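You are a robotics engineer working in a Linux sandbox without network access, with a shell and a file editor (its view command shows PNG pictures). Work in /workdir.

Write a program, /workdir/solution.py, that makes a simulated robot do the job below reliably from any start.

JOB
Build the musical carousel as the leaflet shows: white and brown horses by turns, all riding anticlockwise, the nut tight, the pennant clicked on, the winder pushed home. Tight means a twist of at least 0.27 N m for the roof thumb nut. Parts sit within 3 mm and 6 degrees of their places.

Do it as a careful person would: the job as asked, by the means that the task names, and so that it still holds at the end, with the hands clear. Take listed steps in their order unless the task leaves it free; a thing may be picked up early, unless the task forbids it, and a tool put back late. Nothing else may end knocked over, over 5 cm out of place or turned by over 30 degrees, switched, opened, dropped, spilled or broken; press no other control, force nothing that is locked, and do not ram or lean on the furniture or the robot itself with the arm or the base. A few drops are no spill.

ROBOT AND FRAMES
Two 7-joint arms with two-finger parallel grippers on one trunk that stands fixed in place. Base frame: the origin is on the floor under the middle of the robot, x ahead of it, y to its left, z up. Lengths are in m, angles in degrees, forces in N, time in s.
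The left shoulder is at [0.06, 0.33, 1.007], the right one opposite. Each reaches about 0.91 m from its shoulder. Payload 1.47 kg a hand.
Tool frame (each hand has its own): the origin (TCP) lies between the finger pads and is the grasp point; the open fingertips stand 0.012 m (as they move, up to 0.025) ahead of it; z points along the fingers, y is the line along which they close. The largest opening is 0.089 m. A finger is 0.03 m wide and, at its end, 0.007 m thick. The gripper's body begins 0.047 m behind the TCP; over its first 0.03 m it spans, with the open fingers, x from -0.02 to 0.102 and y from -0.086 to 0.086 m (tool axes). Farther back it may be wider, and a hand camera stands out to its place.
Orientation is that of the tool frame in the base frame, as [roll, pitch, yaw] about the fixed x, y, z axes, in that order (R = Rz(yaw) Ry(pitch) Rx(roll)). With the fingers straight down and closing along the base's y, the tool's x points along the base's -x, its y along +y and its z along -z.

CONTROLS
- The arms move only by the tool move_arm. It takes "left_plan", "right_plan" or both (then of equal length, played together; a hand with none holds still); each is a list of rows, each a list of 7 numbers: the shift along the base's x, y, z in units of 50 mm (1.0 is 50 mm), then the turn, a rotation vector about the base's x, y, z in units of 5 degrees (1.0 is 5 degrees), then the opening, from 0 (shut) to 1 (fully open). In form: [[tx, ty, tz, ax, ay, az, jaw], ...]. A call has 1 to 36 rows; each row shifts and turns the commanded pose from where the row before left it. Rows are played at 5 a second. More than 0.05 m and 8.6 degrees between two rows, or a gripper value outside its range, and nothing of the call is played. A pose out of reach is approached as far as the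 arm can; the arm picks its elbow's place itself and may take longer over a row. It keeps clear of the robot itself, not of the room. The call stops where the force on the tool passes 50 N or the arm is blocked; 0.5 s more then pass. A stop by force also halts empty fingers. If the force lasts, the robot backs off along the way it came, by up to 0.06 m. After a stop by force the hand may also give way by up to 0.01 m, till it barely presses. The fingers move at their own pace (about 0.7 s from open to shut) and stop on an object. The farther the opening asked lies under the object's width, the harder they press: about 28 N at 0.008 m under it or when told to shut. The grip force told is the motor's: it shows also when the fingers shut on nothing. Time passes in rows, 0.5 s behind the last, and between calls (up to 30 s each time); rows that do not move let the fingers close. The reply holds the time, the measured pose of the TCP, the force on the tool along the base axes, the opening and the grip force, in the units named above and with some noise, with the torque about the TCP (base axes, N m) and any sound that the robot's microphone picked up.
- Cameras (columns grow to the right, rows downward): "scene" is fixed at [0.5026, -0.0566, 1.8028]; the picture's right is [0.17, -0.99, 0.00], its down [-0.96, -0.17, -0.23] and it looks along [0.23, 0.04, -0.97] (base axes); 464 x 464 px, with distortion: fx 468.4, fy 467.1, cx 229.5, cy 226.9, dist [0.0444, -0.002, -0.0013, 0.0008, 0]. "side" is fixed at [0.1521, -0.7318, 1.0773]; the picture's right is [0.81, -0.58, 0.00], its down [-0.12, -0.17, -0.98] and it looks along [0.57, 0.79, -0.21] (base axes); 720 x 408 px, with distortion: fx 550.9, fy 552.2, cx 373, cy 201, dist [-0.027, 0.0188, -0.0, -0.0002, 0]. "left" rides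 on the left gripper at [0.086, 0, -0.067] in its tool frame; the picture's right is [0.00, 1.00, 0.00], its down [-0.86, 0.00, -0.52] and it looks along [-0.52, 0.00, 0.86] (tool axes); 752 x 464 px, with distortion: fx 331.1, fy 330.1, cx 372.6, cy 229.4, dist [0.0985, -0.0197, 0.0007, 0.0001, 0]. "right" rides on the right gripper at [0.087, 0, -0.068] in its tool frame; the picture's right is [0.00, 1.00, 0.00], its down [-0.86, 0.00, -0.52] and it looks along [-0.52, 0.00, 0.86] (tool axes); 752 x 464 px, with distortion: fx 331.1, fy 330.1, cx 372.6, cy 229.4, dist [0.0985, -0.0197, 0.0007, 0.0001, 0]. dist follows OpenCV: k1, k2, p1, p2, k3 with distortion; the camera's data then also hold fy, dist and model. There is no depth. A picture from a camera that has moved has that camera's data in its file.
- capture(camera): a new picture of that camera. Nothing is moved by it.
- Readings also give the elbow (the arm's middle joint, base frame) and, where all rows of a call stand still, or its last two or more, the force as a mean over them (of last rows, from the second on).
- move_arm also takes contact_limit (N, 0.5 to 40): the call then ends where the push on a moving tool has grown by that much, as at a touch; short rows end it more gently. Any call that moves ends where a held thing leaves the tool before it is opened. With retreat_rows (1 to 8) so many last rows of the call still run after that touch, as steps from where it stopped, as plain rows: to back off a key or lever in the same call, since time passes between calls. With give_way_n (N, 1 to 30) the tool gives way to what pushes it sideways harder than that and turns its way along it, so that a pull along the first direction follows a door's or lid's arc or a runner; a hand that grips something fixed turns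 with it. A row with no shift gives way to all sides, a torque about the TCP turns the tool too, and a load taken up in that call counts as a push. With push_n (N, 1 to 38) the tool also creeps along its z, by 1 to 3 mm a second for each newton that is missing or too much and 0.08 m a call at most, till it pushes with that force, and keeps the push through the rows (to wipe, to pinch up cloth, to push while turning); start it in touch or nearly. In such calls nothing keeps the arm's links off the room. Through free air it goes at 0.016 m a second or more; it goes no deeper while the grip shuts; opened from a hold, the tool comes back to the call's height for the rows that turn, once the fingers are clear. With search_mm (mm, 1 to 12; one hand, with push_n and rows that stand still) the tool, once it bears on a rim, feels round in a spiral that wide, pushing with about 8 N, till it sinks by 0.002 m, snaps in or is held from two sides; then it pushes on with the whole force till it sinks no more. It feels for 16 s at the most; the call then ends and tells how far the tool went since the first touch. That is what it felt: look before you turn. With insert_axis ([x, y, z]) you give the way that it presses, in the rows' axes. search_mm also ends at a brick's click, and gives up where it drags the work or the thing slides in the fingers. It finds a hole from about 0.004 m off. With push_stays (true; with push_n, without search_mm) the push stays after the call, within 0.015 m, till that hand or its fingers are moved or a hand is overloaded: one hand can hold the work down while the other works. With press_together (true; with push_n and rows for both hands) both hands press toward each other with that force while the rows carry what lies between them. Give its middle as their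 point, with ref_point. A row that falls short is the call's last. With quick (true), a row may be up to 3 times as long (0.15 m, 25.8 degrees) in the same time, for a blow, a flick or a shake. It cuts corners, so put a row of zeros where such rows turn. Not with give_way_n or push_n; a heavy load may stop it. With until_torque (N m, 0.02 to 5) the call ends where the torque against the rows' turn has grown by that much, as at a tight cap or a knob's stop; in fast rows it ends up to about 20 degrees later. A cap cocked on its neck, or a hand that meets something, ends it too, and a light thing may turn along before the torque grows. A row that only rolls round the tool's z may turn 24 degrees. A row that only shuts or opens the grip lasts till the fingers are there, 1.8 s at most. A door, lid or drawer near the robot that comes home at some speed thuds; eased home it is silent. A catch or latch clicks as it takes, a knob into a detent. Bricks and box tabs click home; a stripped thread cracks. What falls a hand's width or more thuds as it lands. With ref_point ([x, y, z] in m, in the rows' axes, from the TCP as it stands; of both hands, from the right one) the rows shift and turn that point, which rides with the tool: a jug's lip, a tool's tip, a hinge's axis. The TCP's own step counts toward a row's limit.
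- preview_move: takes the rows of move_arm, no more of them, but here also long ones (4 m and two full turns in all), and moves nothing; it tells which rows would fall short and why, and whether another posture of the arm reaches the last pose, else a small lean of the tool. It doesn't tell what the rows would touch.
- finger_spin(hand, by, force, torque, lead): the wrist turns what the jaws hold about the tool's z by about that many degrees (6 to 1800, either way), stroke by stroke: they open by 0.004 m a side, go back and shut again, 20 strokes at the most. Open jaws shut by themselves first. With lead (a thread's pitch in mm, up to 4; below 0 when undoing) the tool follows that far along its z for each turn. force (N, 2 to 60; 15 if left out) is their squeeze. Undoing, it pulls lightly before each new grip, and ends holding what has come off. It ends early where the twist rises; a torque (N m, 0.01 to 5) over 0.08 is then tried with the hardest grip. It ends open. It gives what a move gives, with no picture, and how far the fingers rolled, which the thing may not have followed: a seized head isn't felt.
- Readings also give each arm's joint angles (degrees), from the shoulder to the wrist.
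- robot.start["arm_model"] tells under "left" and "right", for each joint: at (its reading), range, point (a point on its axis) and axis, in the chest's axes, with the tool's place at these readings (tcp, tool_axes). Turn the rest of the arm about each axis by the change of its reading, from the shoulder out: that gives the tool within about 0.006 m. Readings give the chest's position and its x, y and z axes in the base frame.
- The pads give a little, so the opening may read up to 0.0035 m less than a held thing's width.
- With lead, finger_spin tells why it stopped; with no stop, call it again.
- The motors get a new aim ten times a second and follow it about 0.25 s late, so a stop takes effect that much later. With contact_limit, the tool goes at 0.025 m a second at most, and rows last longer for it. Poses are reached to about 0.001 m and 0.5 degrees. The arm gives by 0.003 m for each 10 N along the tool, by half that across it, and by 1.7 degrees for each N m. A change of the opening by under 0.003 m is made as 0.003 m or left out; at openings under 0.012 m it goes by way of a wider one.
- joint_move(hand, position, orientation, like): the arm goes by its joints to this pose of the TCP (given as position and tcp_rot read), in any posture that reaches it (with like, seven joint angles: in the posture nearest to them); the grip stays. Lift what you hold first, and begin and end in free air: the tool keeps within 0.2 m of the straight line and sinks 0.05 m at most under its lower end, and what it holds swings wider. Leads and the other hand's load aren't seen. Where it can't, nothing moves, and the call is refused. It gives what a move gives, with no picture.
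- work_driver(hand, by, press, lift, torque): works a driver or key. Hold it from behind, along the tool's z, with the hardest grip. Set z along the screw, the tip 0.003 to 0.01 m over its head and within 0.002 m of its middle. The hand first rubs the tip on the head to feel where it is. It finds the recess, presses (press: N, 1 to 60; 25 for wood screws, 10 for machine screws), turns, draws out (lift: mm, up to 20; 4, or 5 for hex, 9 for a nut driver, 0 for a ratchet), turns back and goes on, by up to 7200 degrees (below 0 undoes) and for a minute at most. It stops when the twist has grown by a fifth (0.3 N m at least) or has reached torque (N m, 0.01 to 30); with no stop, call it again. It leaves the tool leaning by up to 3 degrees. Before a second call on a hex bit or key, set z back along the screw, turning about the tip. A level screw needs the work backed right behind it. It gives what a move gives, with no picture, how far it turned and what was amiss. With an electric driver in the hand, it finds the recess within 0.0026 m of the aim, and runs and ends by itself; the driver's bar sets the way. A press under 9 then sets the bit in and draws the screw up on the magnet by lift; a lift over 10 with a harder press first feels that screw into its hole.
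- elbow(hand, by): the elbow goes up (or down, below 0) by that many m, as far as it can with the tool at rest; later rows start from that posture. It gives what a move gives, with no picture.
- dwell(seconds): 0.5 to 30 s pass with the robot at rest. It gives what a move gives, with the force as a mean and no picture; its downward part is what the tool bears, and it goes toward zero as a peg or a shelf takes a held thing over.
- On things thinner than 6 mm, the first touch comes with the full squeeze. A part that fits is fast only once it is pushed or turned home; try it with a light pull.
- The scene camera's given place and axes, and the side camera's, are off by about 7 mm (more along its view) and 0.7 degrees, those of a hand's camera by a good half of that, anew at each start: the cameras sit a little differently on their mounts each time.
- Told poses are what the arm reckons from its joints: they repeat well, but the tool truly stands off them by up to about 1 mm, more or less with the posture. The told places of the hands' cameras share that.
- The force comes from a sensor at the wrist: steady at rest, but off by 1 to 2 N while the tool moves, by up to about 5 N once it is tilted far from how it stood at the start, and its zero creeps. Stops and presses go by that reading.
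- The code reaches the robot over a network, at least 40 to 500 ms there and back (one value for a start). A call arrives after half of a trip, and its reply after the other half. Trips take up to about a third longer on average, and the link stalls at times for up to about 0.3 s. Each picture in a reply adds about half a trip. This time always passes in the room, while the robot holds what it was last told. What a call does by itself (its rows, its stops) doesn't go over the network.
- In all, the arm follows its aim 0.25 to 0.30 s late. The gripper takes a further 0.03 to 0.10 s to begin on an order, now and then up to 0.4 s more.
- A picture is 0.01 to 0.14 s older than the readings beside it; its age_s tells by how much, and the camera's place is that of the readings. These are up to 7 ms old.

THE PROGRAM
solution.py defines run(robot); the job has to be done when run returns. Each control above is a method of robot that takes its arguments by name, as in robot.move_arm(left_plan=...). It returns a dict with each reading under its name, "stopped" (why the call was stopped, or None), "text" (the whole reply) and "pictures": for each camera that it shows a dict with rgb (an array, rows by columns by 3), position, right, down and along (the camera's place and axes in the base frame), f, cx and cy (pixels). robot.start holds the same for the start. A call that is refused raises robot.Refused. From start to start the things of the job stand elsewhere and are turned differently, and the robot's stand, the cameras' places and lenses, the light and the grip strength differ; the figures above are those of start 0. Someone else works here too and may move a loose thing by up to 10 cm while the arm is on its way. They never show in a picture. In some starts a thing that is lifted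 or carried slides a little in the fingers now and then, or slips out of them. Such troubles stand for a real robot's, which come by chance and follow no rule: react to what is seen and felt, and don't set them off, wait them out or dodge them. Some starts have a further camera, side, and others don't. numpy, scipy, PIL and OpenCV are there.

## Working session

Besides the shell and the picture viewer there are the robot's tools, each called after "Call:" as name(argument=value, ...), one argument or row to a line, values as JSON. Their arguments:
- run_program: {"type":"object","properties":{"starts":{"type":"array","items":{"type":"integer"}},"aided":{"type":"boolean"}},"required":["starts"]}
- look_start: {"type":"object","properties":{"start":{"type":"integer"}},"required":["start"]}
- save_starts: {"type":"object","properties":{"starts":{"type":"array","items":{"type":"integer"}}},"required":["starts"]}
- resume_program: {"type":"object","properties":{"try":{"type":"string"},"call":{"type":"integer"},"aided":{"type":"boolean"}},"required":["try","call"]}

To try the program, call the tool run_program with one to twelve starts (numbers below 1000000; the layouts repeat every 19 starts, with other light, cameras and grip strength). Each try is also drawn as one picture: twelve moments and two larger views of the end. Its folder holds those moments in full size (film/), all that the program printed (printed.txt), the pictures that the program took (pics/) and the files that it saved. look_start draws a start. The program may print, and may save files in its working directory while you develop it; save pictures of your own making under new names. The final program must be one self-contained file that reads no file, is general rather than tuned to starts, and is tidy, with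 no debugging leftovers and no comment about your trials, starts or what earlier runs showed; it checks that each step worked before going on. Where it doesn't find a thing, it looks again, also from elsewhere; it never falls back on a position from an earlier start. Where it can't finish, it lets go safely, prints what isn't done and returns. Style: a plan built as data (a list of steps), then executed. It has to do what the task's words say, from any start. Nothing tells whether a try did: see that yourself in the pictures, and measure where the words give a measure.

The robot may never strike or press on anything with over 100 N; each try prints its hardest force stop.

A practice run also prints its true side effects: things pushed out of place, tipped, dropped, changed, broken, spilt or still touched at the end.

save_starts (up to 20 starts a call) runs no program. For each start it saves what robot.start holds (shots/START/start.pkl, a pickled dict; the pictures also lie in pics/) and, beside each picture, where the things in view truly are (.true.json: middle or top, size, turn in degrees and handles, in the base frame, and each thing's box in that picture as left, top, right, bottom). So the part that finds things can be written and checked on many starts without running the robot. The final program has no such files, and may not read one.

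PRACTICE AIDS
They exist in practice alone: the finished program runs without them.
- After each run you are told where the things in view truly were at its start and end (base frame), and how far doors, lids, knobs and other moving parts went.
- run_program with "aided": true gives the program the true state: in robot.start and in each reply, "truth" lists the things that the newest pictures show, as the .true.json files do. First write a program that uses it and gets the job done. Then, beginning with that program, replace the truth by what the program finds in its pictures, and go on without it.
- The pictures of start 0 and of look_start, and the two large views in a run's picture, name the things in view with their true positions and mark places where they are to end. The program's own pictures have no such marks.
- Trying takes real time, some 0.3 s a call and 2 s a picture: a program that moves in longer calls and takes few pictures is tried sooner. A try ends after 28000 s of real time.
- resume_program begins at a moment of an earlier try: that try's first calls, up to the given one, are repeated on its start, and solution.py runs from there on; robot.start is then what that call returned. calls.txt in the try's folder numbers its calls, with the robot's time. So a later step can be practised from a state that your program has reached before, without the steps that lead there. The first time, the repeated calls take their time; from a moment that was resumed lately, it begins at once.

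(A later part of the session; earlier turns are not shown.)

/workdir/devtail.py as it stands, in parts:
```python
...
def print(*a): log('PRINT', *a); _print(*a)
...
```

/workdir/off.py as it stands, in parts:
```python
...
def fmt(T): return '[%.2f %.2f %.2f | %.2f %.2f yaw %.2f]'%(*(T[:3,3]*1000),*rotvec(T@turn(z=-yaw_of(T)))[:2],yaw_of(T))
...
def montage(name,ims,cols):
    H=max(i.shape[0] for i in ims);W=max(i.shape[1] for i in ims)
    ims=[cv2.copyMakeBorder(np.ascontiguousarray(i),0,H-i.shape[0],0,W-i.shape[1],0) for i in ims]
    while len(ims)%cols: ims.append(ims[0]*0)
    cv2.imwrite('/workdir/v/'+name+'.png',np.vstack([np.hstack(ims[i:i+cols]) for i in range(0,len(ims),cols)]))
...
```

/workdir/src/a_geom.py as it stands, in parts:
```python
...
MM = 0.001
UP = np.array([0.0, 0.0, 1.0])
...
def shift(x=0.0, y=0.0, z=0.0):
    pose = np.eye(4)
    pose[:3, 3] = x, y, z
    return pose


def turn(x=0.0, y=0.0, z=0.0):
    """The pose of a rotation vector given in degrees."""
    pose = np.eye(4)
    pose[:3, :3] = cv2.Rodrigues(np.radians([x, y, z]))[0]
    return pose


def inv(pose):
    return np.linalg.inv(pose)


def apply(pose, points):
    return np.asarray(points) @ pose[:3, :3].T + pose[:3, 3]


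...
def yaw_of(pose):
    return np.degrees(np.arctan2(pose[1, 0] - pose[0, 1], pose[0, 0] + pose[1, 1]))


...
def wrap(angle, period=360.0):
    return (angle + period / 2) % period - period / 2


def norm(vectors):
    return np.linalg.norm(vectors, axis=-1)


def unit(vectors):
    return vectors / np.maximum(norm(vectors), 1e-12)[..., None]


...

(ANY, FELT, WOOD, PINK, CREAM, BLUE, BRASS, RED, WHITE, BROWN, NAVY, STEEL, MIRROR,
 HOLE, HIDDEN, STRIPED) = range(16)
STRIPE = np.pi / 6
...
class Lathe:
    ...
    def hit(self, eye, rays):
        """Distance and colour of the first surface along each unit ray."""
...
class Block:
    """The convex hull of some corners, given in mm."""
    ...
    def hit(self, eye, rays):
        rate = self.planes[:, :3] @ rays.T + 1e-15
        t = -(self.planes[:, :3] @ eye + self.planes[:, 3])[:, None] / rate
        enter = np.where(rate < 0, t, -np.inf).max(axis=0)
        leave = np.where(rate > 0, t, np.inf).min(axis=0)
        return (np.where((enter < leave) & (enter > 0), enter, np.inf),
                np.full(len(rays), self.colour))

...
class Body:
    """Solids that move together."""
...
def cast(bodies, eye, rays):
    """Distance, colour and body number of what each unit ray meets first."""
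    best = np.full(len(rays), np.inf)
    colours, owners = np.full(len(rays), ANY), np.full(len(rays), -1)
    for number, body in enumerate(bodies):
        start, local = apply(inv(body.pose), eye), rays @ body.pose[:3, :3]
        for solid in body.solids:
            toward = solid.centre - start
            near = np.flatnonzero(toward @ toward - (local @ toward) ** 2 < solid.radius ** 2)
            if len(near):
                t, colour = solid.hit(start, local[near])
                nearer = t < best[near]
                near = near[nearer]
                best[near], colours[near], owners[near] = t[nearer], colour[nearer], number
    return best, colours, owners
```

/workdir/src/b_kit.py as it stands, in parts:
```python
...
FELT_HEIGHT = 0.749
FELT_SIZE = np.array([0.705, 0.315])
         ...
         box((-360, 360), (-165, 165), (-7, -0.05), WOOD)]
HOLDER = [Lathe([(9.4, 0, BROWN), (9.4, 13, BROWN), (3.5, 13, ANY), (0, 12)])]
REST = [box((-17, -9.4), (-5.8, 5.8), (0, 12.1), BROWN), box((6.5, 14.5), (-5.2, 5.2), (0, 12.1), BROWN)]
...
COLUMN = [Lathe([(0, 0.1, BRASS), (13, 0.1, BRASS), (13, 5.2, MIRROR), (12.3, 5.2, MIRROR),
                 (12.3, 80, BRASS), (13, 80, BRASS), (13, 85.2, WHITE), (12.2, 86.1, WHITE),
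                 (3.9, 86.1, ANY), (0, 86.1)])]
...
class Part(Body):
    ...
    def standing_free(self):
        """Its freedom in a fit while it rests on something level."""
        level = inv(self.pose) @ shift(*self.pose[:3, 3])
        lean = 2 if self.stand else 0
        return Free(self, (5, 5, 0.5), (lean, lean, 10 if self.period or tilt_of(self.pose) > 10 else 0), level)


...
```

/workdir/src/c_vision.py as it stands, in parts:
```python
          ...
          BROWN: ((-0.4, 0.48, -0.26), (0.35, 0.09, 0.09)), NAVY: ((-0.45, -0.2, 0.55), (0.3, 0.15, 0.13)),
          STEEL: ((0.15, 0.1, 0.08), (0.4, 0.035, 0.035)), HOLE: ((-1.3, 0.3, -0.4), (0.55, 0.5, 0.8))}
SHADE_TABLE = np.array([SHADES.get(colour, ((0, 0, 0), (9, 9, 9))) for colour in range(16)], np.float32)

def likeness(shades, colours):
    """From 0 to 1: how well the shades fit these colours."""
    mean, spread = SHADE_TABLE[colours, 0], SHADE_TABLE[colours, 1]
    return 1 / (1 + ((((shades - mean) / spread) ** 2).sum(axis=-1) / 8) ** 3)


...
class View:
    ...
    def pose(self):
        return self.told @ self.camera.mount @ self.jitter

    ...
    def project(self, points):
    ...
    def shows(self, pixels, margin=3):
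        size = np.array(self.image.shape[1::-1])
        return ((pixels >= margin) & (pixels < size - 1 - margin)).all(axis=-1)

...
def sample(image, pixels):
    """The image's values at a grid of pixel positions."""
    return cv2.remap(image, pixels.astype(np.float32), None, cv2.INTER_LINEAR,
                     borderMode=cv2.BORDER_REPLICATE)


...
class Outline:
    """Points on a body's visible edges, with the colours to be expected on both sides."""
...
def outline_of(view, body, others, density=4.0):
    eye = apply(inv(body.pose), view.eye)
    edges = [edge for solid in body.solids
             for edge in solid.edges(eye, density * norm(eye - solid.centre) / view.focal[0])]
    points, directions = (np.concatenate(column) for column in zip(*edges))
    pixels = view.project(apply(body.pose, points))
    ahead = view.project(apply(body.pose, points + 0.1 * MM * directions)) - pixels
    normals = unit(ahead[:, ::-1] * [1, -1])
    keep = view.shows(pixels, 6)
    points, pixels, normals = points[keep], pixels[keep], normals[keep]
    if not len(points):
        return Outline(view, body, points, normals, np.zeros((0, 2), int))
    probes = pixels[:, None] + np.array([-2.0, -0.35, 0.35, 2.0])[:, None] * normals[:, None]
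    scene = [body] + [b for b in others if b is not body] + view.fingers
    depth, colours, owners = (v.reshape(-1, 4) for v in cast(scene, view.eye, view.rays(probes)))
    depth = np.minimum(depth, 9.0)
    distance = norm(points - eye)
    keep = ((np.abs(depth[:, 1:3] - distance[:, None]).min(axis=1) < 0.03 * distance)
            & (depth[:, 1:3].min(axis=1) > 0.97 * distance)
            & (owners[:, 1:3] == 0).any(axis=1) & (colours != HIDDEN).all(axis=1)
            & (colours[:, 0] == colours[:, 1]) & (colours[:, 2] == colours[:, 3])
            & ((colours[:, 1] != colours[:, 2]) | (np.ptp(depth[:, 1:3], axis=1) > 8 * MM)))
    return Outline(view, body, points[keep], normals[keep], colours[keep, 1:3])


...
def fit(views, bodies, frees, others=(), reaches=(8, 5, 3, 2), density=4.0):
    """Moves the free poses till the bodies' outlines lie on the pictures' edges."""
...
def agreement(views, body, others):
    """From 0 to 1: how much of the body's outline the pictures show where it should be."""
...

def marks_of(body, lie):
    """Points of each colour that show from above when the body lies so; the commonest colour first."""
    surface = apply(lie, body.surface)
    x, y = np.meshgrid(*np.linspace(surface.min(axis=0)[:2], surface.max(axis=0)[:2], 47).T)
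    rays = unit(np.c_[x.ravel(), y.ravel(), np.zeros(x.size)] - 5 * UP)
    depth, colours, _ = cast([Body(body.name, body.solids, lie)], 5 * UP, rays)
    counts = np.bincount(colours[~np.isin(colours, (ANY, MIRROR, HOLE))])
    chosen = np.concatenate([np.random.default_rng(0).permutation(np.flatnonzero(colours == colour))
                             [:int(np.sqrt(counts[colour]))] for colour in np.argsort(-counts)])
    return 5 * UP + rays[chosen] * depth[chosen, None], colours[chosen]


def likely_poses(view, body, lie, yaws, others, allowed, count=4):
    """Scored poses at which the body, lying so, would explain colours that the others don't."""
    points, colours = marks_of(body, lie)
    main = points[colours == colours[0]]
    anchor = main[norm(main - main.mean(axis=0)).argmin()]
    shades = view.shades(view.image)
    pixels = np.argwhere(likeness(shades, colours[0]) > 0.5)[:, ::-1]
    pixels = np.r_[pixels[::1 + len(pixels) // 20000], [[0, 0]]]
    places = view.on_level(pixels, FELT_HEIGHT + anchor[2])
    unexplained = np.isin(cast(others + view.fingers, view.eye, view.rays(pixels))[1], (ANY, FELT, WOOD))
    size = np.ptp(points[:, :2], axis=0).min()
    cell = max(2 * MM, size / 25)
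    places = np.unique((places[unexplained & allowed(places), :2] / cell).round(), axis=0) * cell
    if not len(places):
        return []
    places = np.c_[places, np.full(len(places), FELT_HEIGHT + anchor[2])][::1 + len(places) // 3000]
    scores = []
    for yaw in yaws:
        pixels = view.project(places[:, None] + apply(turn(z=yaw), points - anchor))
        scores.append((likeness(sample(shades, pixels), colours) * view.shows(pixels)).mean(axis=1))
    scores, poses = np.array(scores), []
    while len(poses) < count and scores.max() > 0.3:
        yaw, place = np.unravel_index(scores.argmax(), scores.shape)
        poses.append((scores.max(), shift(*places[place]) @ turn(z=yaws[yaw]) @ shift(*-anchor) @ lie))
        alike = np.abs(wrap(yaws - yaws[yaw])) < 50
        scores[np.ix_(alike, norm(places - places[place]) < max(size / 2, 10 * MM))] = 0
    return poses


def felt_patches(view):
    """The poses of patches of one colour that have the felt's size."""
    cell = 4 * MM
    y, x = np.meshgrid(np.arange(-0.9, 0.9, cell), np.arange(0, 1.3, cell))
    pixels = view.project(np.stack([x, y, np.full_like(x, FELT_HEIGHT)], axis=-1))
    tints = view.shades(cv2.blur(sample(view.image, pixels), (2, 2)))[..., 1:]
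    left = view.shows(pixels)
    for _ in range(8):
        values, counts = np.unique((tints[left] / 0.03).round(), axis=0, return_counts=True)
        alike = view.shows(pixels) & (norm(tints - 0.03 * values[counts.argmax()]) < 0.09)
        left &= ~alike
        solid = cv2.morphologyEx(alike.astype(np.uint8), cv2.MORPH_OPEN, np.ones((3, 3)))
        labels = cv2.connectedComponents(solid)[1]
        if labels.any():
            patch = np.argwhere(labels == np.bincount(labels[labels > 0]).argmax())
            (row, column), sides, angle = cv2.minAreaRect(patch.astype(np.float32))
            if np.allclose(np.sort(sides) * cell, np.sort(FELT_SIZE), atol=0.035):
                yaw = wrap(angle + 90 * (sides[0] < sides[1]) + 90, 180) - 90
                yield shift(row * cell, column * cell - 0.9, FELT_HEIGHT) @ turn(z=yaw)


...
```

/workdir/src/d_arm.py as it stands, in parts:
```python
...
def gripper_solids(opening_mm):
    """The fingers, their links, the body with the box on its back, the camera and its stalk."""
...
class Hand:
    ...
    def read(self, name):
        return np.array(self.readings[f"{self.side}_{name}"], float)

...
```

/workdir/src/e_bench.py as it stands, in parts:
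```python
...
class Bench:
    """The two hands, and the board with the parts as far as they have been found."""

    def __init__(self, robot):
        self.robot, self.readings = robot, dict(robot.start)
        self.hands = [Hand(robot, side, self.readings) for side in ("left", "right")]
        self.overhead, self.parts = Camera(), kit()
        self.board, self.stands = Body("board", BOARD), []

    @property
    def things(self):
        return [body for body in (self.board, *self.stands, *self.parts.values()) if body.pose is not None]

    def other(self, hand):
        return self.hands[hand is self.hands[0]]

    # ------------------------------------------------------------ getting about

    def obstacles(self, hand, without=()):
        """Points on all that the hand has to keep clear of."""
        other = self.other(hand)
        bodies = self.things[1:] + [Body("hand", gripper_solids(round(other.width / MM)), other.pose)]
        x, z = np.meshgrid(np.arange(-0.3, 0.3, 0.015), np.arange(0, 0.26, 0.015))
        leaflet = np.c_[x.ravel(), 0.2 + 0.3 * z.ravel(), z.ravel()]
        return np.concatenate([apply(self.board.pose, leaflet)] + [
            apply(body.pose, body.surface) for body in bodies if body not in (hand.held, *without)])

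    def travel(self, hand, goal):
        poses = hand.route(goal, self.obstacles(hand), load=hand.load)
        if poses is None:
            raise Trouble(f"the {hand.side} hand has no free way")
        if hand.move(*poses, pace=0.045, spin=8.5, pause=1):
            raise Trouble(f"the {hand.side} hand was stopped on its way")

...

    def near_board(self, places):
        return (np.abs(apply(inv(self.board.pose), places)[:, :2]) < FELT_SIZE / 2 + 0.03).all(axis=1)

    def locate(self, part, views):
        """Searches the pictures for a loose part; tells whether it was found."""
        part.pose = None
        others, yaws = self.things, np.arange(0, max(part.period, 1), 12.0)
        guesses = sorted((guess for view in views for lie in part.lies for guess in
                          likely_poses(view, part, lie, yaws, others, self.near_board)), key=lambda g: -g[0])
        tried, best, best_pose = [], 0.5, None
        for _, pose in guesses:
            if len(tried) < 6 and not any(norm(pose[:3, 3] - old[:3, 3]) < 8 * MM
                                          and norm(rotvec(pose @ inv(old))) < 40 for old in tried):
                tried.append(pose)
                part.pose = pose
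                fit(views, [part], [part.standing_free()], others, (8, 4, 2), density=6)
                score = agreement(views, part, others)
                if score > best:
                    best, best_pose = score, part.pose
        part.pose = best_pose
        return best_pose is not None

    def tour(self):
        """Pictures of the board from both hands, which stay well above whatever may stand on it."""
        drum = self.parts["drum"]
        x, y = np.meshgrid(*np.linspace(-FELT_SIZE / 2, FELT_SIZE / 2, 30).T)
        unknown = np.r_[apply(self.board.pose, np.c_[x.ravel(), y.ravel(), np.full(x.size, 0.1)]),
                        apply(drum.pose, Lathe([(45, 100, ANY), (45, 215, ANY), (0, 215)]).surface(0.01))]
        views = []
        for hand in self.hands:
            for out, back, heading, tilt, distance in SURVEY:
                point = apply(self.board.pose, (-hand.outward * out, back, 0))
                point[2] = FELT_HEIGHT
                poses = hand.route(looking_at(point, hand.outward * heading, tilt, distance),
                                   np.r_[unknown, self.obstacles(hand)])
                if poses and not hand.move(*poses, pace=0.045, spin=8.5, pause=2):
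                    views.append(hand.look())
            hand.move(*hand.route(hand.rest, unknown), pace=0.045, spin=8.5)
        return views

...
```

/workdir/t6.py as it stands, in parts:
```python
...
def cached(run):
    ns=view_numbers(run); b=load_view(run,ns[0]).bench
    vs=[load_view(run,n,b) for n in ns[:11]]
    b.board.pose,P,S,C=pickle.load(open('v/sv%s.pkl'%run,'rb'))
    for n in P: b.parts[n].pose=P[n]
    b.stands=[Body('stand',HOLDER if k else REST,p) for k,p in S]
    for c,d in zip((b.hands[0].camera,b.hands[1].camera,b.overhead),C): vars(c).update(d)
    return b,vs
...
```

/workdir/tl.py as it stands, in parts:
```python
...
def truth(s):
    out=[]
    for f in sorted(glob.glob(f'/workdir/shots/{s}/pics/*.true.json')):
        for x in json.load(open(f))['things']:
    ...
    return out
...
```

```bash
cd /workdir; python - <<'E'
s=open('src/c_vision.py').read()
i=s.index('def marks_of'); j=s.index('def felt_patches')
s=s[:i]+'''def marks_of(body, lie):
    """Points of each colour that show when the body lies so; those of the commonest colour first."""
    surface, lying = apply(lie, body.surface), [Body(body.name, body.solids, lie)]
    random, points, colours = np.random.default_rng(0), [], []
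    for eye in np.array([(0, 0, 1), (1, 0, 1), (0, 1, 1), (-1, 0, 1), (0, -1, 1)]):
        rays = unit(random.uniform(surface.min(axis=0), surface.max(axis=0), (400, 3)) - eye)
        depth, colour, _ = cast(lying, eye, rays)
        plain = ~np.isin(colour, (ANY, MIRROR, HOLE))
        points.append(eye + rays[plain] * depth[plain, None])
        colours.append(colour[plain])
    points, colours = np.concatenate(points), np.concatenate(colours)
    counts = np.bincount(colours)
    chosen = np.concatenate([random.permutation(np.flatnonzero(colours == colour))[:int(counts[colour] ** 0.5)]
                             for colour in np.argsort(-counts)])
    return points[chosen], colours[chosen]


def likely_poses(views, body, lie, places, yaws, others, count=3):
    """Scored poses at which the body, lying so, would explain colours that the others don't."""
    maps = []
    for view in views:
        pixels = np.indices(view.image.shape[1::-1]).T[::4, ::4]
        depth, colours, _ = cast(others + view.fingers, view.eye, view.rays(pixels))
        free = np.where(np.isin(colours, (FELT, WOOD)), 9, np.minimum(depth - 6 * MM, 9))
        maps.append((view.shades(view.image), free.reshape(pixels.shape[:2]).astype(np.float32)))

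    def support(points, colours):
        total, seen = 0, 0.4 * len(colours)
        for view, (shades, free) in zip(views, maps):
            pixels = view.project(points)
            shown = view.shows(pixels) & (norm(points - view.eye) < sample(cv2.erode(free, None), pixels / 4))
            total += (likeness(sample(shades, pixels), colours) * shown).sum(axis=1)
            seen += shown.sum(axis=1)
        return total / seen

    points, colours = marks_of(body, lie)
    main = points[colours == colours[0]]
    anchor = main[norm(main - main.mean(axis=0)).argmin()]
    size = np.ptp(points[:, :2], axis=0).min()
    places = places[::1 + int(size / 0.08), ::1 + int(size / 0.08)].reshape(-1, 3) + anchor[2] * UP
    rough = np.concatenate([support(some[:, None], colours[:1]) for some in np.array_split(places, 4)])
    places = places[np.argsort(-rough)[:int(200 + 8000 * size)]]
    scores = np.array([support(places[:, None] + apply(turn(z=yaw), points - anchor), colours) for yaw in yaws])
    poses = []
    while len(poses) < count and scores.max() > 0.2:
        yaw, place = np.unravel_index(scores.argmax(), scores.shape)
        poses.append((scores.max(), shift(*places[place]) @ turn(z=yaws[yaw]) @ shift(*-anchor) @ lie))
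        alike = np.abs(wrap(yaws - yaws[yaw])) < 50
        scores[np.ix_(alike, norm(places - places[place]) < max(size, 20 * MM))] = 0
    return poses


'''+s[j:]
s=s.replace("STEEL: ((0.15, 0.1, 0.08), (0.4, 0.035, 0.035)), HOLE: ((-1.3, 0.3, -0.4), (0.55, 0.5, 0.8))}","STEEL: ((0.15, 0.1, 0.08), (0.4, 0.035, 0.035)), SILVER: ((0.6, 0.1, 0.09), (0.4, 0.06, 0.07)),\n          HOLE: ((-1.3, 0.3, -0.4), (0.55, 0.5, 0.8))}").replace("for colour in range(16)]","for colour in range(17)]")
s=s.replace('''    eye = apply(inv(body.pose), view.eye)
    edges = [''','''    if not view.shows(view.project(apply(body.pose, body.surface[::5]))).any():
        return Outline(view, body, np.zeros((0, 3)), np.zeros((0, 2)), np.zeros((0, 2), int))
    eye = apply(inv(body.pose), view.eye)
    edges = [''')
open('src/c_vision.py','w').write(s)
s=open('src/a_geom.py').read()
s=s.replace("NAVY, STEEL, MIRROR,\n HOLE, HIDDEN, STRIPED) = range(16)","NAVY, STEEL, SILVER, MIRROR,\n HOLE, HIDDEN, STRIPED) = range(17)")
s=s.replace('''        start, local = apply(inv(body.pose), eye), rays @ body.pose[:3, :3]
        for solid in body.solids:
            toward = solid.centre - start
            near = np.flatnonzero(toward @ toward - (local @ toward) ** 2 < solid.radius ** 2)
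            if len(near):
                t, colour = solid.hit(start, local[near])
                nearer = t < best[near]
                near = near[nearer]
                best[near], colours[near], owners[near] = t[nearer], colour[nearer], number
''','''        start, local = apply(inv(body.pose), eye), rays @ body.pose[:3, :3]
        toward = np.array([solid.centre for solid in body.solids]) - start
        miss = (toward ** 2).sum(axis=1) - [solid.radius ** 2 for solid in body.solids]
        within = (toward @ local.T) ** 2 > miss[:, None]
        for index in np.flatnonzero(within.any(axis=1)):
            near = np.flatnonzero(within[index])
            t, colour = body.solids[index].hit(start, local[near])
            nearer = t < best[near]
            near = near[nearer]
            best[near], colours[near], owners[near] = t[nearer], colour[nearer], number
''')
open('src/a_geom.py','w').write(s)
s=open('src/b_kit.py').read()
s=s.replace("(13, 85.2, WHITE), (12.2, 86.1, WHITE)","(13, 85.2, SILVER), (12.2, 86.1, SILVER)")
open('src/b_kit.py','w').write(s)
s=open('src/e_bench.py').read()
i=s.index('    def near_board'); j=s.index('    def tour')
s=s[:i]+'''    def locate(self, part, views):
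        """Searches the pictures for a loose part; tells whether it was found."""
        part.pose = None
        others, yaws = self.things, np.arange(0, max(part.period, 1), 15.0)
        x, y = np.meshgrid(*[np.arange(-half, half, 2.5 * MM) for half in FELT_SIZE / 2 + 0.03])
        places = apply(self.board.pose, np.stack([x, y, 0 * x], axis=-1)) * [1, 1, 0] + FELT_HEIGHT * UP
        guesses = [guess for lie in part.lies for guess in likely_poses(views, part, lie, places, yaws, others)]
        best, best_pose = 0.5, None
        for support, part.pose in guesses:
            if support > 0.75 * max(guess[0] for guess in guesses):
                showing = best_views(views, part)
                fit(showing, [part], [part.standing_free()], others, (8, 5, 3, 2), density=6)
                score = agreement(showing, part, others)
                if score > best:
                    best, best_pose = score, part.pose
        part.pose = best_pose
        return best_pose is not None

'''+s[j:]
open('src/e_bench.py','w').write(s)
s=open('src/c_vision.py').read()
s=s.replace('''def marks_of''','''def best_views(views, body, count=4):
    """The views that show the body's middle from nearest."""
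    middle = apply(body.pose, body.surface.mean(axis=0))
    return sorted(views, key=lambda view: norm(view.eye - middle) - view.shows(view.project(middle), 20))[:count]


def marks_of''')
open('src/c_vision.py','w').write(s)
E
(python t6.py 6.0 6.3 6.8 > v/o1.txt 2>&1 & python t6.py 6.11 6.15 6.18; wait; cat v/o1.txt)
```

```text
6.11 12.7s [710.46 0.21 747.87 | 0.00 0.00 yaw -89.91] [1.85 -2.72 -0.37 | -0.35 0.02 yaw -0.47] [-3.07 0.74 4.10 | -0.11 0.33 yaw -0.19]
    drum 0.2 -0.1 8 0.72; cove -280.2 70.0 -0 0.87; plat -283.2 -90.3 -0 0.85; roof 275.2 59.8 0 0.86; colu 284.6 -65.2 -0 0.65; move -164.9 -125.1 -0 0.67; fw 134.7 -130.2 0 0.78; sw NONE; fb 224.7 -130.6 -0 0.76; sb 180.2 -64.9 -0 0.75; wind -164.4 -50.3 0 0.69; nut -89.8 -130.2 -0 0.88; penn 40.4 -130.3 2 0.83;
6.15 13.2s [705.12 -11.52 748.39 | 0.00 0.00 yaw -91.75] [2.75 1.52 0.57 | 0.06 -0.04 yaw -0.21] [0.09 -1.11 -3.13 | -0.31 -0.00 yaw 0.15]
    drum 0.1 -0.2 5 0.73; cove -279.9 69.8 -0 0.85; plat -282.9 -90.2 0 0.83; roof 274.8 59.8 0 0.89; colu 284.5 -64.8 -0 0.64; move -164.9 -125.1 0 0.67; fw 134.6 -130.2 0 0.77; sw NONE; fb 179.6 -65.2 -0 0.75; sb 224.5 -130.3 -0 0.75; wind -164.1 -50.3 0 0.67; nut -89.8 -130.1 -0 0.84; penn 40.2 -130.3 -11 0.73;
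6.18 13.2s [704.81 8.47 749.35 | 0.00 0.00 yaw -91.17] [0.86 1.26 1.76 | 0.47 0.05 yaw -0.51] [-2.32 0.10 7.01 | -0.10 0.17 yaw 0.28]
    drum -0.0 -0.1 0 0.75; cove -280.4 70.0 0 0.83; plat -283.6 -90.2 0 0.80; roof 275.4 59.7 -0 0.87; colu NONE; move -165.5 -125.2 -0 0.61; fw 135.1 -130.4 0 0.74; sw NONE; fb 179.9 -65.1 -0 0.70; sb 225.0 -130.4 0 0.71; wind -164.7 -50.2 -0 0.70; nut -90.1 -130.2 0 0.85; penn 39.9 -130.3 1 0.72;
6.0 12.6s [704.34 -11.13 748.39 | 0.00 0.00 yaw -90.94] [-1.36 1.71 -10.06 | -0.28 -0.24 yaw 0.08] [0.81 -0.91 -6.06 | 0.20 0.26 yaw -0.24]
    drum -0.1 -0.1 0 0.78; cove -280.3 70.1 -0 0.86; plat -283.4 -90.2 0 0.84; roof 275.0 59.6 0 0.89; colu 284.3 -65.5 -0 0.67; move -165.1 -125.3 0 0.64; fw 134.6 -130.2 0 0.79; sw NONE; fb 179.7 -65.1 -0 0.75; sb 224.8 -130.4 -0 0.75; wind -164.4 -50.1 -0 0.72; nut -90.0 -130.2 -0 0.87; penn 39.9 -130.3 1 0.81;
6.3 13.7s [709.90 0.15 748.80 | 0.00 0.00 yaw -90.06] [0.97 -1.10 -0.43 | -0.03 0.24 yaw 0.11] [0.83 2.24 -5.12 | -0.23 -0.44 yaw -0.13]
    drum 0.1 -0.1 4 0.69; cove -280.2 70.0 0 0.83; plat -283.1 -90.1 0 0.81; roof 275.2 59.9 -0 0.88; colu 285.1 -64.8 0 0.57; move -165.0 -125.1 -0 0.63; fw 135.0 -130.0 0 0.72; sw NONE; fb 179.7 -65.0 -0 0.68; sb 224.8 -130.1 -0 0.66; wind -164.4 -50.1 -0 0.67; nut -89.9 -130.2 0 0.83; penn 39.7 -130.2 -14 0.73;
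6.8 12.7s [712.05 -6.36 748.37 | 0.00 0.00 yaw -89.80] [0.97 -2.84 3.90 | -0.27 -0.17 yaw -0.31] [-1.70 -4.08 6.34 | -0.26 0.06 yaw 0.08]
    drum 0.1 0.1 6 0.70; cove -280.4 70.0 -0 0.82; plat -283.3 -90.2 -0 0.80; roof 275.7 60.1 0 0.88; colu 285.3 -65.3 -0 0.63; move -165.1 -125.1 0 0.64; fw 135.3 -130.1 -0 0.73; sw NONE; fb 180.2 -65.1 0 0.72; sb NONE; wind -164.6 -50.3 -0 0.63; nut -89.9 -130.2 -0 0.83; penn 40.3 -130.1 163 0.61;
```

```bash
cd /workdir; cat > t7.py <<'E'
from t6 import *
for run,name,xy in (('6.18','column',(285,-65)),('6.0','second white horse',(315,-130)),('6.8','second brown horse',(225,-130)),('6.8','pennant',(40,-130)),('6.11','drum',(0,0))):
    b,vs=cached(run)
    p=b.parts[name]; p.pose=None; print(name,np.bincount(marks_of(p,p.lies[0])[1]))
    x, y = np.meshgrid(*[np.arange(-half, half, 2.5 * MM) for half in FELT_SIZE / 2 + 0.03])
    places = apply(b.board.pose, np.stack([x, y, 0 * x], axis=-1)) * [1, 1, 0] + FELT_HEIGHT * UP
    print('  ',*['%.2f(%.0f %.0f %.0f)'%(s,*(inv(b.board.pose)@q)[:2,3]*1000,yaw_of(inv(b.board.pose)@q)) for s,q in likely_poses(vs[1:],p,p.lies[0],places,np.arange(0,max(p.period,1),15.),b.things,6)])
    p.pose=b.board.pose@shift(xy[0]*MM,xy[1]*MM)@(turn(-1.7,2.8) if 'horse' in name else np.eye(4)); print(agreement(best_views(vs[1:],p),p,b.things),[(v.number,round(agreement([v],p,b.things),2)) for v in best_views(vs[1:],p)])
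E
python t7.py
```

```text
column [ 0  0  0  0  0  0 10  0  0  0  0  0 22]
   0.63(-18 171 91) 0.60(105 179 91) 0.59(-3 136 91) 0.57(-83 171 91) 0.55(-38 156 91) 0.55(45 181 91)
0.571289146605648 [(18, np.float64(0.64)), (16, np.float64(0.58)), (24, np.float64(0.45)), (11, np.float64(0.0))]
second white horse [ 0  0  0  0  0  0 21 12 25]
   0.44(-13 193 -119) 0.44(-45 179 -44) 0.43(-38 188 -104) 0.43(-49 179 121) 0.41(-52 177 -179) 0.41(-48 171 -104)
0.6206467111866375 [(18, np.float64(0.61)), (16, np.float64(0.64)), (24, np.float64(0.58)), (11, np.float64(0.63))]
second brown horse [ 0  0  0  0  0  0 21  0  0 25 12]
   0.64(228 -129 15) 0.47(226 -130 180) 0.41(228 -128 -45) 0.37(220 -124 -120) 0.34(235 -131 75) 0.30(388 -115 150)
0.6117058605918294 [(18, np.float64(0.61)), (20, np.float64(0.63)), (16, np.float64(0.55)), (24, np.float64(0.6))]
pennant [ 0  0  0  0  0  0  9 27]
   0.64(40 -130 90) 0.61(41 -130 165) 0.61(41 -130 -45) 0.60(40 -131 15) 0.57(40 -129 -105) 0.29(364 -119 120)
0.7534033718339394 [(22, np.float64(0.81)), (11, np.float64(0.72)), (24, np.float64(0.67)), (20, np.float64(0.63))]
drum [ 0  0  0 27  6  0  5]
   0.65(6 0 15) 0.62(-4 -17 -60) 0.61(-1 0 180) 0.61(13 -4 -120) 0.59(21 7 75) 0.34(-86 17 120)
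0.7582742642915492 [(18, np.float64(0.62)), (7, np.float64(0.73)), (22, np.float64(0.84)), (24, np.float64(0.8))]
```

```bash
cd /workdir; python - <<'E'
s=open('src/c_vision.py').read()
i=s.index('def marks_of'); j=s.index('def felt_patches')
s=s[:i]+'''def marks_of(body, lie, richness=1):
    """Points of each colour that show when the body lies so; those of the commonest colour first."""
    surface, lying = apply(lie, body.surface), [Body(body.name, body.solids, lie)]
    random, points, colours = np.random.default_rng(0), [], []
    for eye in np.array([(0, 0, 1), (1, 0, 1), (0, 1, 1), (-1, 0, 1), (0, -1, 1)]):
        rays = unit(random.uniform(surface.min(axis=0), surface.max(axis=0), (400 * richness, 3)) - eye)
        depth, colour, _ = cast(lying, eye, rays)
        plain = ~np.isin(colour, (ANY, MIRROR, HOLE))
        points.append(eye + rays[plain] * depth[plain, None])
        colours.append(colour[plain])
    points, colours = np.concatenate(points), np.concatenate(colours)
    counts = np.sqrt(richness * np.bincount(colours)).astype(int)
    chosen = np.concatenate([random.permutation(np.flatnonzero(colours == colour))[:counts[colour]]
                             for colour in np.argsort(-counts)])
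    return points[chosen], colours[chosen]


class Search:
    """Looks for a body's colours in those parts of the pictures that the known bodies leave open."""

    def __init__(self, views, known):
        self.maps = []
        for view in views:
            pixels = np.indices(view.image.shape[1::-1]).T[::4, ::4]
            free = cast(known + view.fingers, view.eye, view.rays(pixels))[2] < 0
            free = cv2.erode(free.reshape(pixels.shape[:2]).astype(np.float32), None)
            self.maps.append((view, view.shades(view.image), free))

    def support(self, points, colours):
        """From 0 to 1, for each row of points: how well the pictures show them in these colours."""
        total, seen = 0, 0.4 * len(colours)
        for view, shades, free in self.maps:
            pixels = view.project(points)
            shown = view.shows(pixels) * sample(free, pixels / 4)
            total += (likeness(sample(shades, pixels), colours) * shown).sum(axis=1)
            seen += shown.sum(axis=1)
        return total / seen

    def guesses(self, body, lie, places, yaws, count=3):
        """The best supported poses of the body, lying so at one of a grid of places."""
        points, colours = marks_of(body, lie)
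        main = points[colours == colours[0]]
        anchor = main[norm(main - main.mean(axis=0)).argmin()]
        size = np.ptp(points[:, :2], axis=0).min()
        places = places[::1 + int(size / 0.08), ::1 + int(size / 0.08)].reshape(-1, 3) + anchor[2] * UP
        rough = np.concatenate([self.support(some[:, None], colours[:1]) for some in np.array_split(places, 4)])
        places = places[np.argsort(-rough)[:int(200 + 8000 * size)]]
        scores = np.array([self.support(places[:, None] + apply(turn(z=yaw), points - anchor), colours)
                           for yaw in yaws])
        for _ in range(count):
            yaw, place = np.unravel_index(scores.argmax(), scores.shape)
            yield scores.max(), shift(*places[place]) @ turn(z=yaws[yaw]) @ shift(*-anchor) @ lie
            scores[:, norm(places - places[place]) < max(size, 20 * MM)] = 0

    def best_turned(self, body):
        """The body's pose, turned on the spot as the pictures support best."""
        place = shift(*body.pose[:3, 3])
        points, colours = marks_of(body, inv(place) @ body.pose, richness=10)
        turns = [place @ turn(z=yaw) for yaw in range(0, 360, 2)]
        best = self.support(np.array([apply(turned, points) for turned in turns]), colours).argmax()
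        return turns[best] @ inv(place) @ body.pose


'''+s[j:]
open('src/c_vision.py','w').write(s)
s=open('src/e_bench.py').read()
i=s.index('    def locate'); j=s.index('    def tour')
s=s[:i]+'''    def locate(self, part, views):
        """Searches the pictures for a loose part; tells whether it was found."""
        part.pose = None
        others, yaws = self.things, np.arange(0, max(part.period, 1), 15.0)
        x, y = np.meshgrid(*[np.arange(-half, half, 2.5 * MM) for half in FELT_SIZE / 2 + 0.03])
        places = apply(self.board.pose, np.stack([x, y, 0 * x], axis=-1)) * [1, 1, 0] + FELT_HEIGHT * UP
        search = Search(views, others[1:] + [self.leaflet])
        guesses = [guess for lie in part.lies for guess in search.guesses(part, lie, places, yaws)]
        best, best_pose = 0.45, None
        for support, part.pose in guesses:
            if support > max(0.2, *[0.75 * guess[0] for guess in guesses]):
                showing = best_views(views, part)
                fit(showing, [part], [part.standing_free()], others, (8, 5, 3), density=6)
                if part.period:
                    part.pose = search.best_turned(part)
                fit(showing, [part], [part.standing_free()], others, (5, 3, 2), density=6)
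                score = agreement(showing, part, others)
                if score > best:
                    best, best_pose = score, part.pose
        part.pose = best_pose
        return best_pose is not None

'''+s[j:]
s=s.replace('''    def other(self, hand):''','''    @property
    def leaflet(self):
        return Body("leaflet", LEAFLET, self.board.pose)

    def other(self, hand):''')
i=s.index('        bodies = self.things[1:] + [Body("hand"'); j=s.index('    def travel')
s=s[:i]+'''        gripper = Body("gripper", gripper_solids(round(other.width / MM)), other.pose)
        return np.concatenate([apply(body.pose, body.surface) for body in (*self.things[1:], self.leaflet, gripper)
                               if body not in (hand.held, *without)])

'''+s[j:]
open('src/e_bench.py','w').write(s)
s=open('src/b_kit.py').read()
s=s.replace('HOLDER = [','LEAFLET = [Block([(x, y, z) for x in (left, left + 30) for y, z in ((195, -9), (300, 260), (400, -9))], ANY)\n           for left in range(-270, 270, 30)]\nHOLDER = [')
open('src/b_kit.py','w').write(s)
E
(python t6.py 6.0 6.3 6.8 > v/o1.txt 2>&1 & python t6.py 6.11 6.15 6.18; wait; cat v/o1.txt); python - <<'E'
import tl,numpy as np
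for s in range(19):
    t={x['name']:x for x in tl.truth(s)}
    print(*[(k[:12],(np.array(v['centre'])-t['carousel drum']['centre']).round(3).tolist(),v['size'],v['yaw']) for k,v in t.items() if 'leaf' in k and 'carou' in k],end='')
E
```

```text
6.11 14.5s [710.46 0.21 747.76 | 0.00 0.00 yaw -89.91] [1.86 -2.78 -0.27 | -0.36 0.02 yaw -0.47] [-3.06 0.64 4.18 | -0.12 0.33 yaw -0.19]
    drum 0.2 -0.1 0 0.80; cove -280.2 70.0 -0 0.86; plat -283.2 -90.3 -0 0.85; roof 275.2 59.9 0 0.86; colu 284.7 -65.0 -0 0.64; move -164.9 -125.1 -0 0.67; fw 134.7 -130.2 0 0.78; sw NONE; fb 224.7 -130.6 -0 0.76; sb 180.1 -64.8 -0 0.76; wind -164.4 -50.3 0 0.69; nut -89.8 -130.2 -0 0.89; penn 40.4 -130.3 2 0.83;
6.15 14.6s [705.12 -11.52 748.46 | 0.00 0.00 yaw -91.75] [2.73 1.62 0.52 | 0.07 -0.03 yaw -0.20] [0.10 -1.10 -3.18 | -0.32 -0.01 yaw 0.16]
    drum 0.0 -0.2 0 0.79; cove -279.9 69.8 -0 0.85; plat -282.9 -90.2 0 0.84; roof 274.9 59.8 0 0.89; colu 284.6 -64.8 -0 0.64; move -164.9 -125.1 0 0.67; fw 134.6 -130.2 0 0.77; sw 315.0 -130.2 -0 0.85; fb 179.6 -65.2 -0 0.75; sb 224.5 -130.3 0 0.76; wind -164.1 -50.3 -0 0.66; nut -89.9 -130.1 -0 0.85; penn 40.1 -130.3 2 0.79;
6.18 14.6s [704.81 8.47 749.41 | 0.00 0.00 yaw -91.17] [0.87 1.30 1.71 | 0.47 0.05 yaw -0.51] [-2.32 0.16 6.96 | -0.10 0.17 yaw 0.28]
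    drum -0.0 -0.1 0 0.75; cove -280.4 69.9 0 0.83; plat -283.6 -90.2 0 0.80; roof 275.4 59.7 -0 0.87; colu 285.1 -65.6 0 0.62; move -165.5 -125.2 -0 0.61; fw 135.1 -130.4 0 0.74; sw 315.6 -130.6 -0 0.80; fb 179.9 -65.1 -0 0.69; sb 225.0 -130.4 0 0.71; wind -164.7 -50.2 0 0.70; nut -90.1 -130.2 0 0.84; penn 40.0 -130.3 1 0.71;
6.0 15.8s [704.35 -11.14 748.32 | 0.00 0.00 yaw -90.94] [-1.38 1.66 -9.99 | -0.28 -0.24 yaw 0.08] [0.79 -0.93 -6.01 | 0.20 0.26 yaw -0.24]
    drum -0.1 -0.1 0 0.78; cove -280.3 70.1 -0 0.86; plat -283.4 -90.2 0 0.85; roof 275.0 59.6 0 0.89; colu 284.3 -65.5 -0 0.66; move -165.1 -125.3 0 0.64; fw 134.6 -130.2 0 0.79; sw 315.3 -130.6 -0 0.85; fb 179.7 -65.1 -0 0.75; sb 224.7 -130.4 -0 0.75; wind -164.4 -50.1 -0 0.72; nut -89.9 -130.2 -0 0.87; penn 39.9 -130.3 1 0.81;
6.3 15.0s [709.90 0.16 748.79 | 0.00 0.00 yaw -90.06] [0.99 -1.08 -0.42 | -0.03 0.24 yaw 0.11] [0.79 2.23 -5.12 | -0.23 -0.43 yaw -0.13]
    drum 0.1 -0.1 0 0.75; cove -280.2 70.0 0 0.84; plat -283.2 -90.1 0 0.81; roof 275.2 59.9 -0 0.88; colu 285.2 -64.8 0 0.57; move -165.0 -125.1 -0 0.63; fw 135.0 -130.0 0 0.72; sw 315.4 -130.3 -0 0.79; fb 179.7 -65.0 -0 0.68; sb 224.8 -130.1 -0 0.67; wind -164.4 -50.1 -0 0.67; nut -89.9 -130.2 0 0.83; penn 39.7 -130.1 2 0.78;
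6.8 14.3s [712.06 -6.37 748.35 | 0.00 0.00 yaw -89.80] [0.97 -2.84 3.93 | -0.27 -0.17 yaw -0.31] [-1.70 -4.09 6.36 | -0.26 0.06 yaw 0.08]
    drum 0.1 0.1 0 0.78; cove -280.4 70.0 -0 0.82; plat -283.3 -90.2 -0 0.80; roof 275.7 60.1 0 0.88; colu 285.5 -65.2 -0 0.62; move -165.1 -125.1 0 0.64; fw 135.3 -130.1 -0 0.74; sw 316.2 -130.6 -1 0.82; fb 225.3 -130.3 0 0.72; sb 180.2 -65.1 0 0.72; wind -164.6 -50.3 -0 0.63; nut -89.9 -130.2 -0 0.83; penn 40.3 -130.1 2 0.75;
```

```bash
cd /workdir; cat > t7.py <<'E'
from t6 import *
b,vs=cached('6.11')
p=b.parts['second white horse']
x, y = np.meshgrid(*[np.arange(-half, half, 2.5 * MM) for half in FELT_SIZE / 2 + 0.03])
places = apply(b.board.pose, np.stack([x, y, 0 * x], axis=-1)) * [1, 1, 0] + FELT_HEIGHT * UP
S=Search(vs[1:],b.things[1:]+[b.leaflet]); o=b.things
for s,q in S.guesses(p,p.lies[0],places,np.arange(0,360,15.),3):
    p.pose=q; print('%.2f'%s,fmt(inv(b.board.pose)@q)); sh=best_views(vs[1:],p)
    fit(sh,[p],[p.standing_free()],o,(8,5,3),6); print('  ',fmt(inv(b.board.pose)@p.pose)); p.pose=S.best_turned(p); print('  ',fmt(inv(b.board.pose)@p.pose))
ims=[]
for r in ('6.0','6.3','6.8','6.11','6.15','6.18'):
    b,vs=cached(r)
    for v in (vs[0],vs[3]):
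        im=v.image.astype(np.uint8)[:,:,::-1].copy()
        for q in v.project(apply(b.board.pose,b.leaflet.surface[::3])): cv2.circle(im,tuple(int(a) for a in q),1,(0,255,0),-1)
        ims.append(cv2.resize(im,(376,300)))
montage('a',ims,4)
E
python t7.py
```

```text
0.38 [312.14 -123.24 1.24 | 0.00 0.00 yaw -165.09]
   [316.41 -122.34 0.96 | 2.42 -2.24 yaw -163.99]
   [316.41 -122.34 0.96 | 2.42 -2.24 yaw -163.99]
0.32 [384.05 82.26 1.24 | 0.00 0.00 yaw -135.09]
   [385.29 81.58 1.24 | -0.15 0.69 yaw -134.44]
   [385.29 81.58 1.24 | -0.10 0.70 yaw -138.44]
0.26 [275.50 14.77 1.24 | 0.00 0.00 yaw 179.91]
   [275.75 15.78 1.23 | 0.68 -1.95 yaw -174.65]
   [275.75 15.78 1.23 | 1.66 -1.24 yaw -140.65]
```

View /workdir/v/a.png

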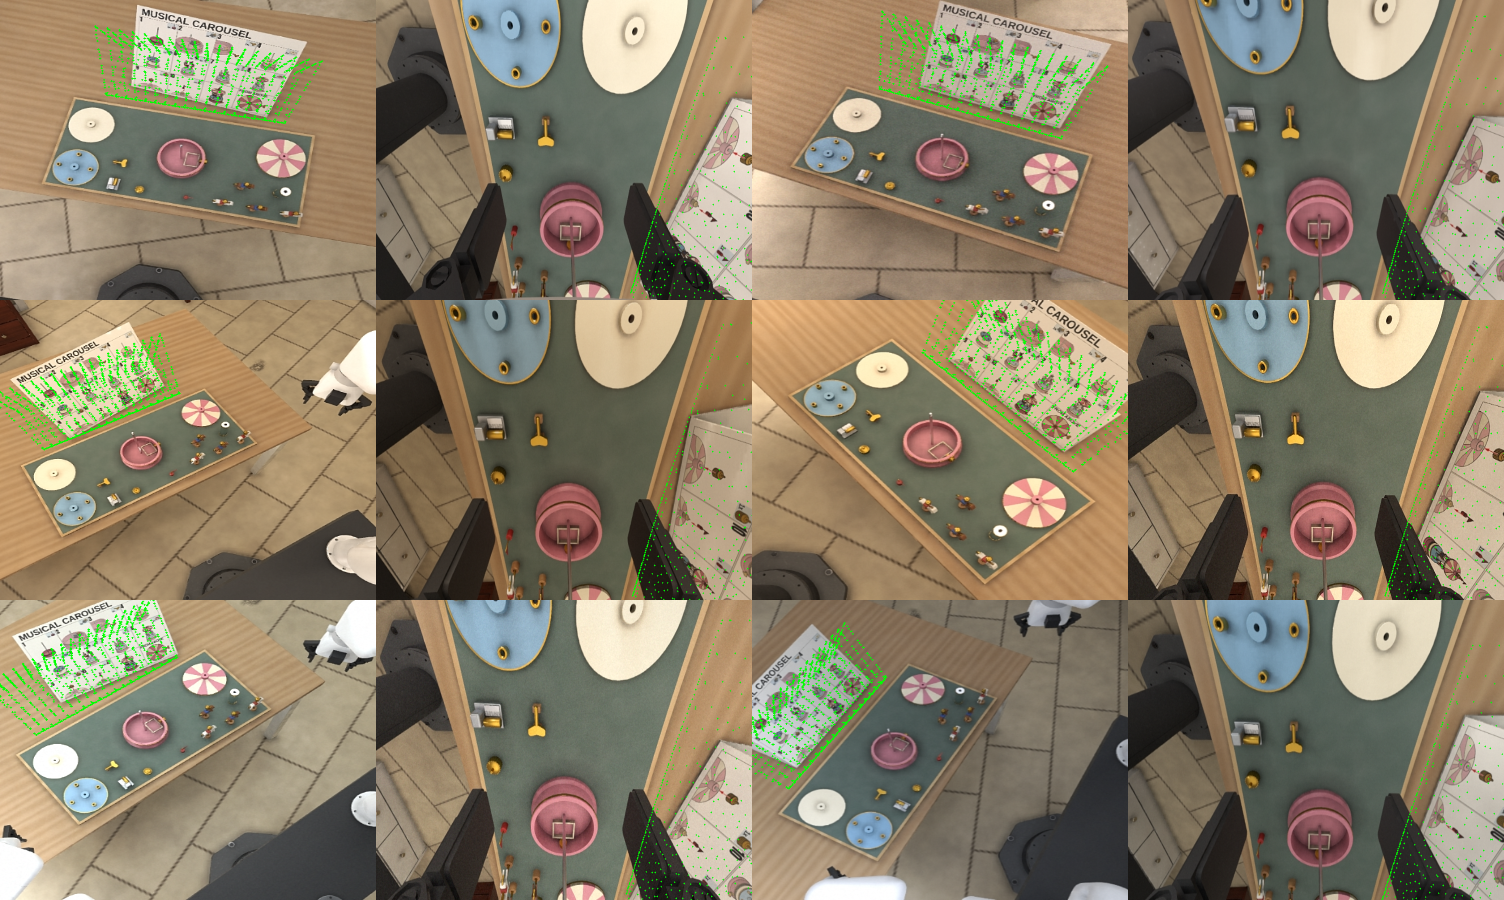

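```bash
cd /workdir; python - <<'E'
s=open('src/c_vision.py').read()
i=s.index('    def guesses'); j=s.index('    def best_turned')
s=s[:i]+'''    def scan(self, points, colours, places, yaws):
        """The best support and its yaw for each place."""
        scores = np.array([self.support(places[:, None] + apply(turn(z=yaw), points), colours) for yaw in yaws])
        return scores.max(axis=0), yaws[scores.argmax(axis=0)]

    def guesses(self, body, lie, grid, yaws, count=3):
        """The best supported poses of the body, lying so at one of a grid of places."""
        points, colours = marks_of(body, lie)
        main = points[colours == colours[0]]
        anchor = main[norm(main - main.mean(axis=0)).argmin()]
        size = np.ptp(points[:, :2], axis=0).min()
        grid = grid[::1 + int(size / 0.08), ::1 + int(size / 0.08)].reshape(-1, 3)
        rough = np.concatenate([self.support(some[:, None] + anchor * UP, colours[:1])
                                for some in np.array_split(grid, 4)])
        places = grid[np.argsort(-rough)[:int(300 + 6000 * size)]]
        scores, turned = self.scan(points - anchor + anchor * UP, colours, places, yaws)
        for _ in range(count):
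            best = scores.argmax()
            origin = places[best] - apply(turn(z=turned[best]), anchor - anchor * UP)
            scores[norm(places - places[best]) < max(size, 30 * MM)] = 0
            around = grid[np.argsort(norm(grid - origin))[:80]]
            fine, yaw = self.scan(points, colours, around, yaws)
            yield fine.max(), shift(*around[fine.argmax()]) @ turn(z=yaw[fine.argmax()]) @ lie

'''+s[j:]
open('src/c_vision.py','w').write(s)
s=open('src/b_kit.py').read()
s=s.replace("for y, z in ((195, -9), (300, 260), (400, -9))], ANY)\n           for left in range(-270, 270, 30)]","\n                  for y, z in ((195, -9), (310, 270), (440, 270), (440, -9))], ANY)\n           for left in range(-270, 270, 30)]").replace("(left, left + 30) \n","(left, left + 30)\n")
open('src/b_kit.py','w').write(s)
E
(python t6.py 6.0 6.3 6.8 > v/o1.txt 2>&1 & python t6.py 6.11 6.15 6.18; wait; cat v/o1.txt) | grep -o "^6\.[0-9]* [0-9.]*s\|[a-z]* NONE\|[fs][wb] [^;]*;" | tr '\n' ' '
```

```text
6.11 15.8s fw 315.2 -130.5 -0 0.84; sw 134.7 -130.1 0 0.78; fb 180.1 -64.8 -0 0.76; sb 224.7 -130.6 -0 0.76; 6.15 16.1s fw 314.9 -130.2 -0 0.85; sw 134.6 -130.2 0 0.77; fb 179.6 -65.2 -0 0.75; sb 224.5 -130.3 0 0.76; 6.18 16.5s fw 315.6 -130.6 -0 0.80; sw 135.1 -130.4 0 0.74; fb 179.9 -65.1 -0 0.69; sb 225.0 -130.4 0 0.71; 6.0 17.3s fw 315.3 -130.6 -0 0.85; sw 134.6 -130.2 0 0.79; fb 179.7 -65.1 -0 0.75; sb 224.7 -130.4 -0 0.75; 6.3 15.8s fw 315.4 -130.3 -0 0.79; sw 135.0 -130.0 0 0.72; fb 179.7 -65.0 -0 0.68; sb 224.8 -130.2 -0 0.67; 6.8 16.4s fw 316.2 -130.6 -1 0.82; sw 135.3 -130.1 -0 0.73; fb 180.2 -65.1 0 0.72; sb 225.3 -130.3 0 0.72; 
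```

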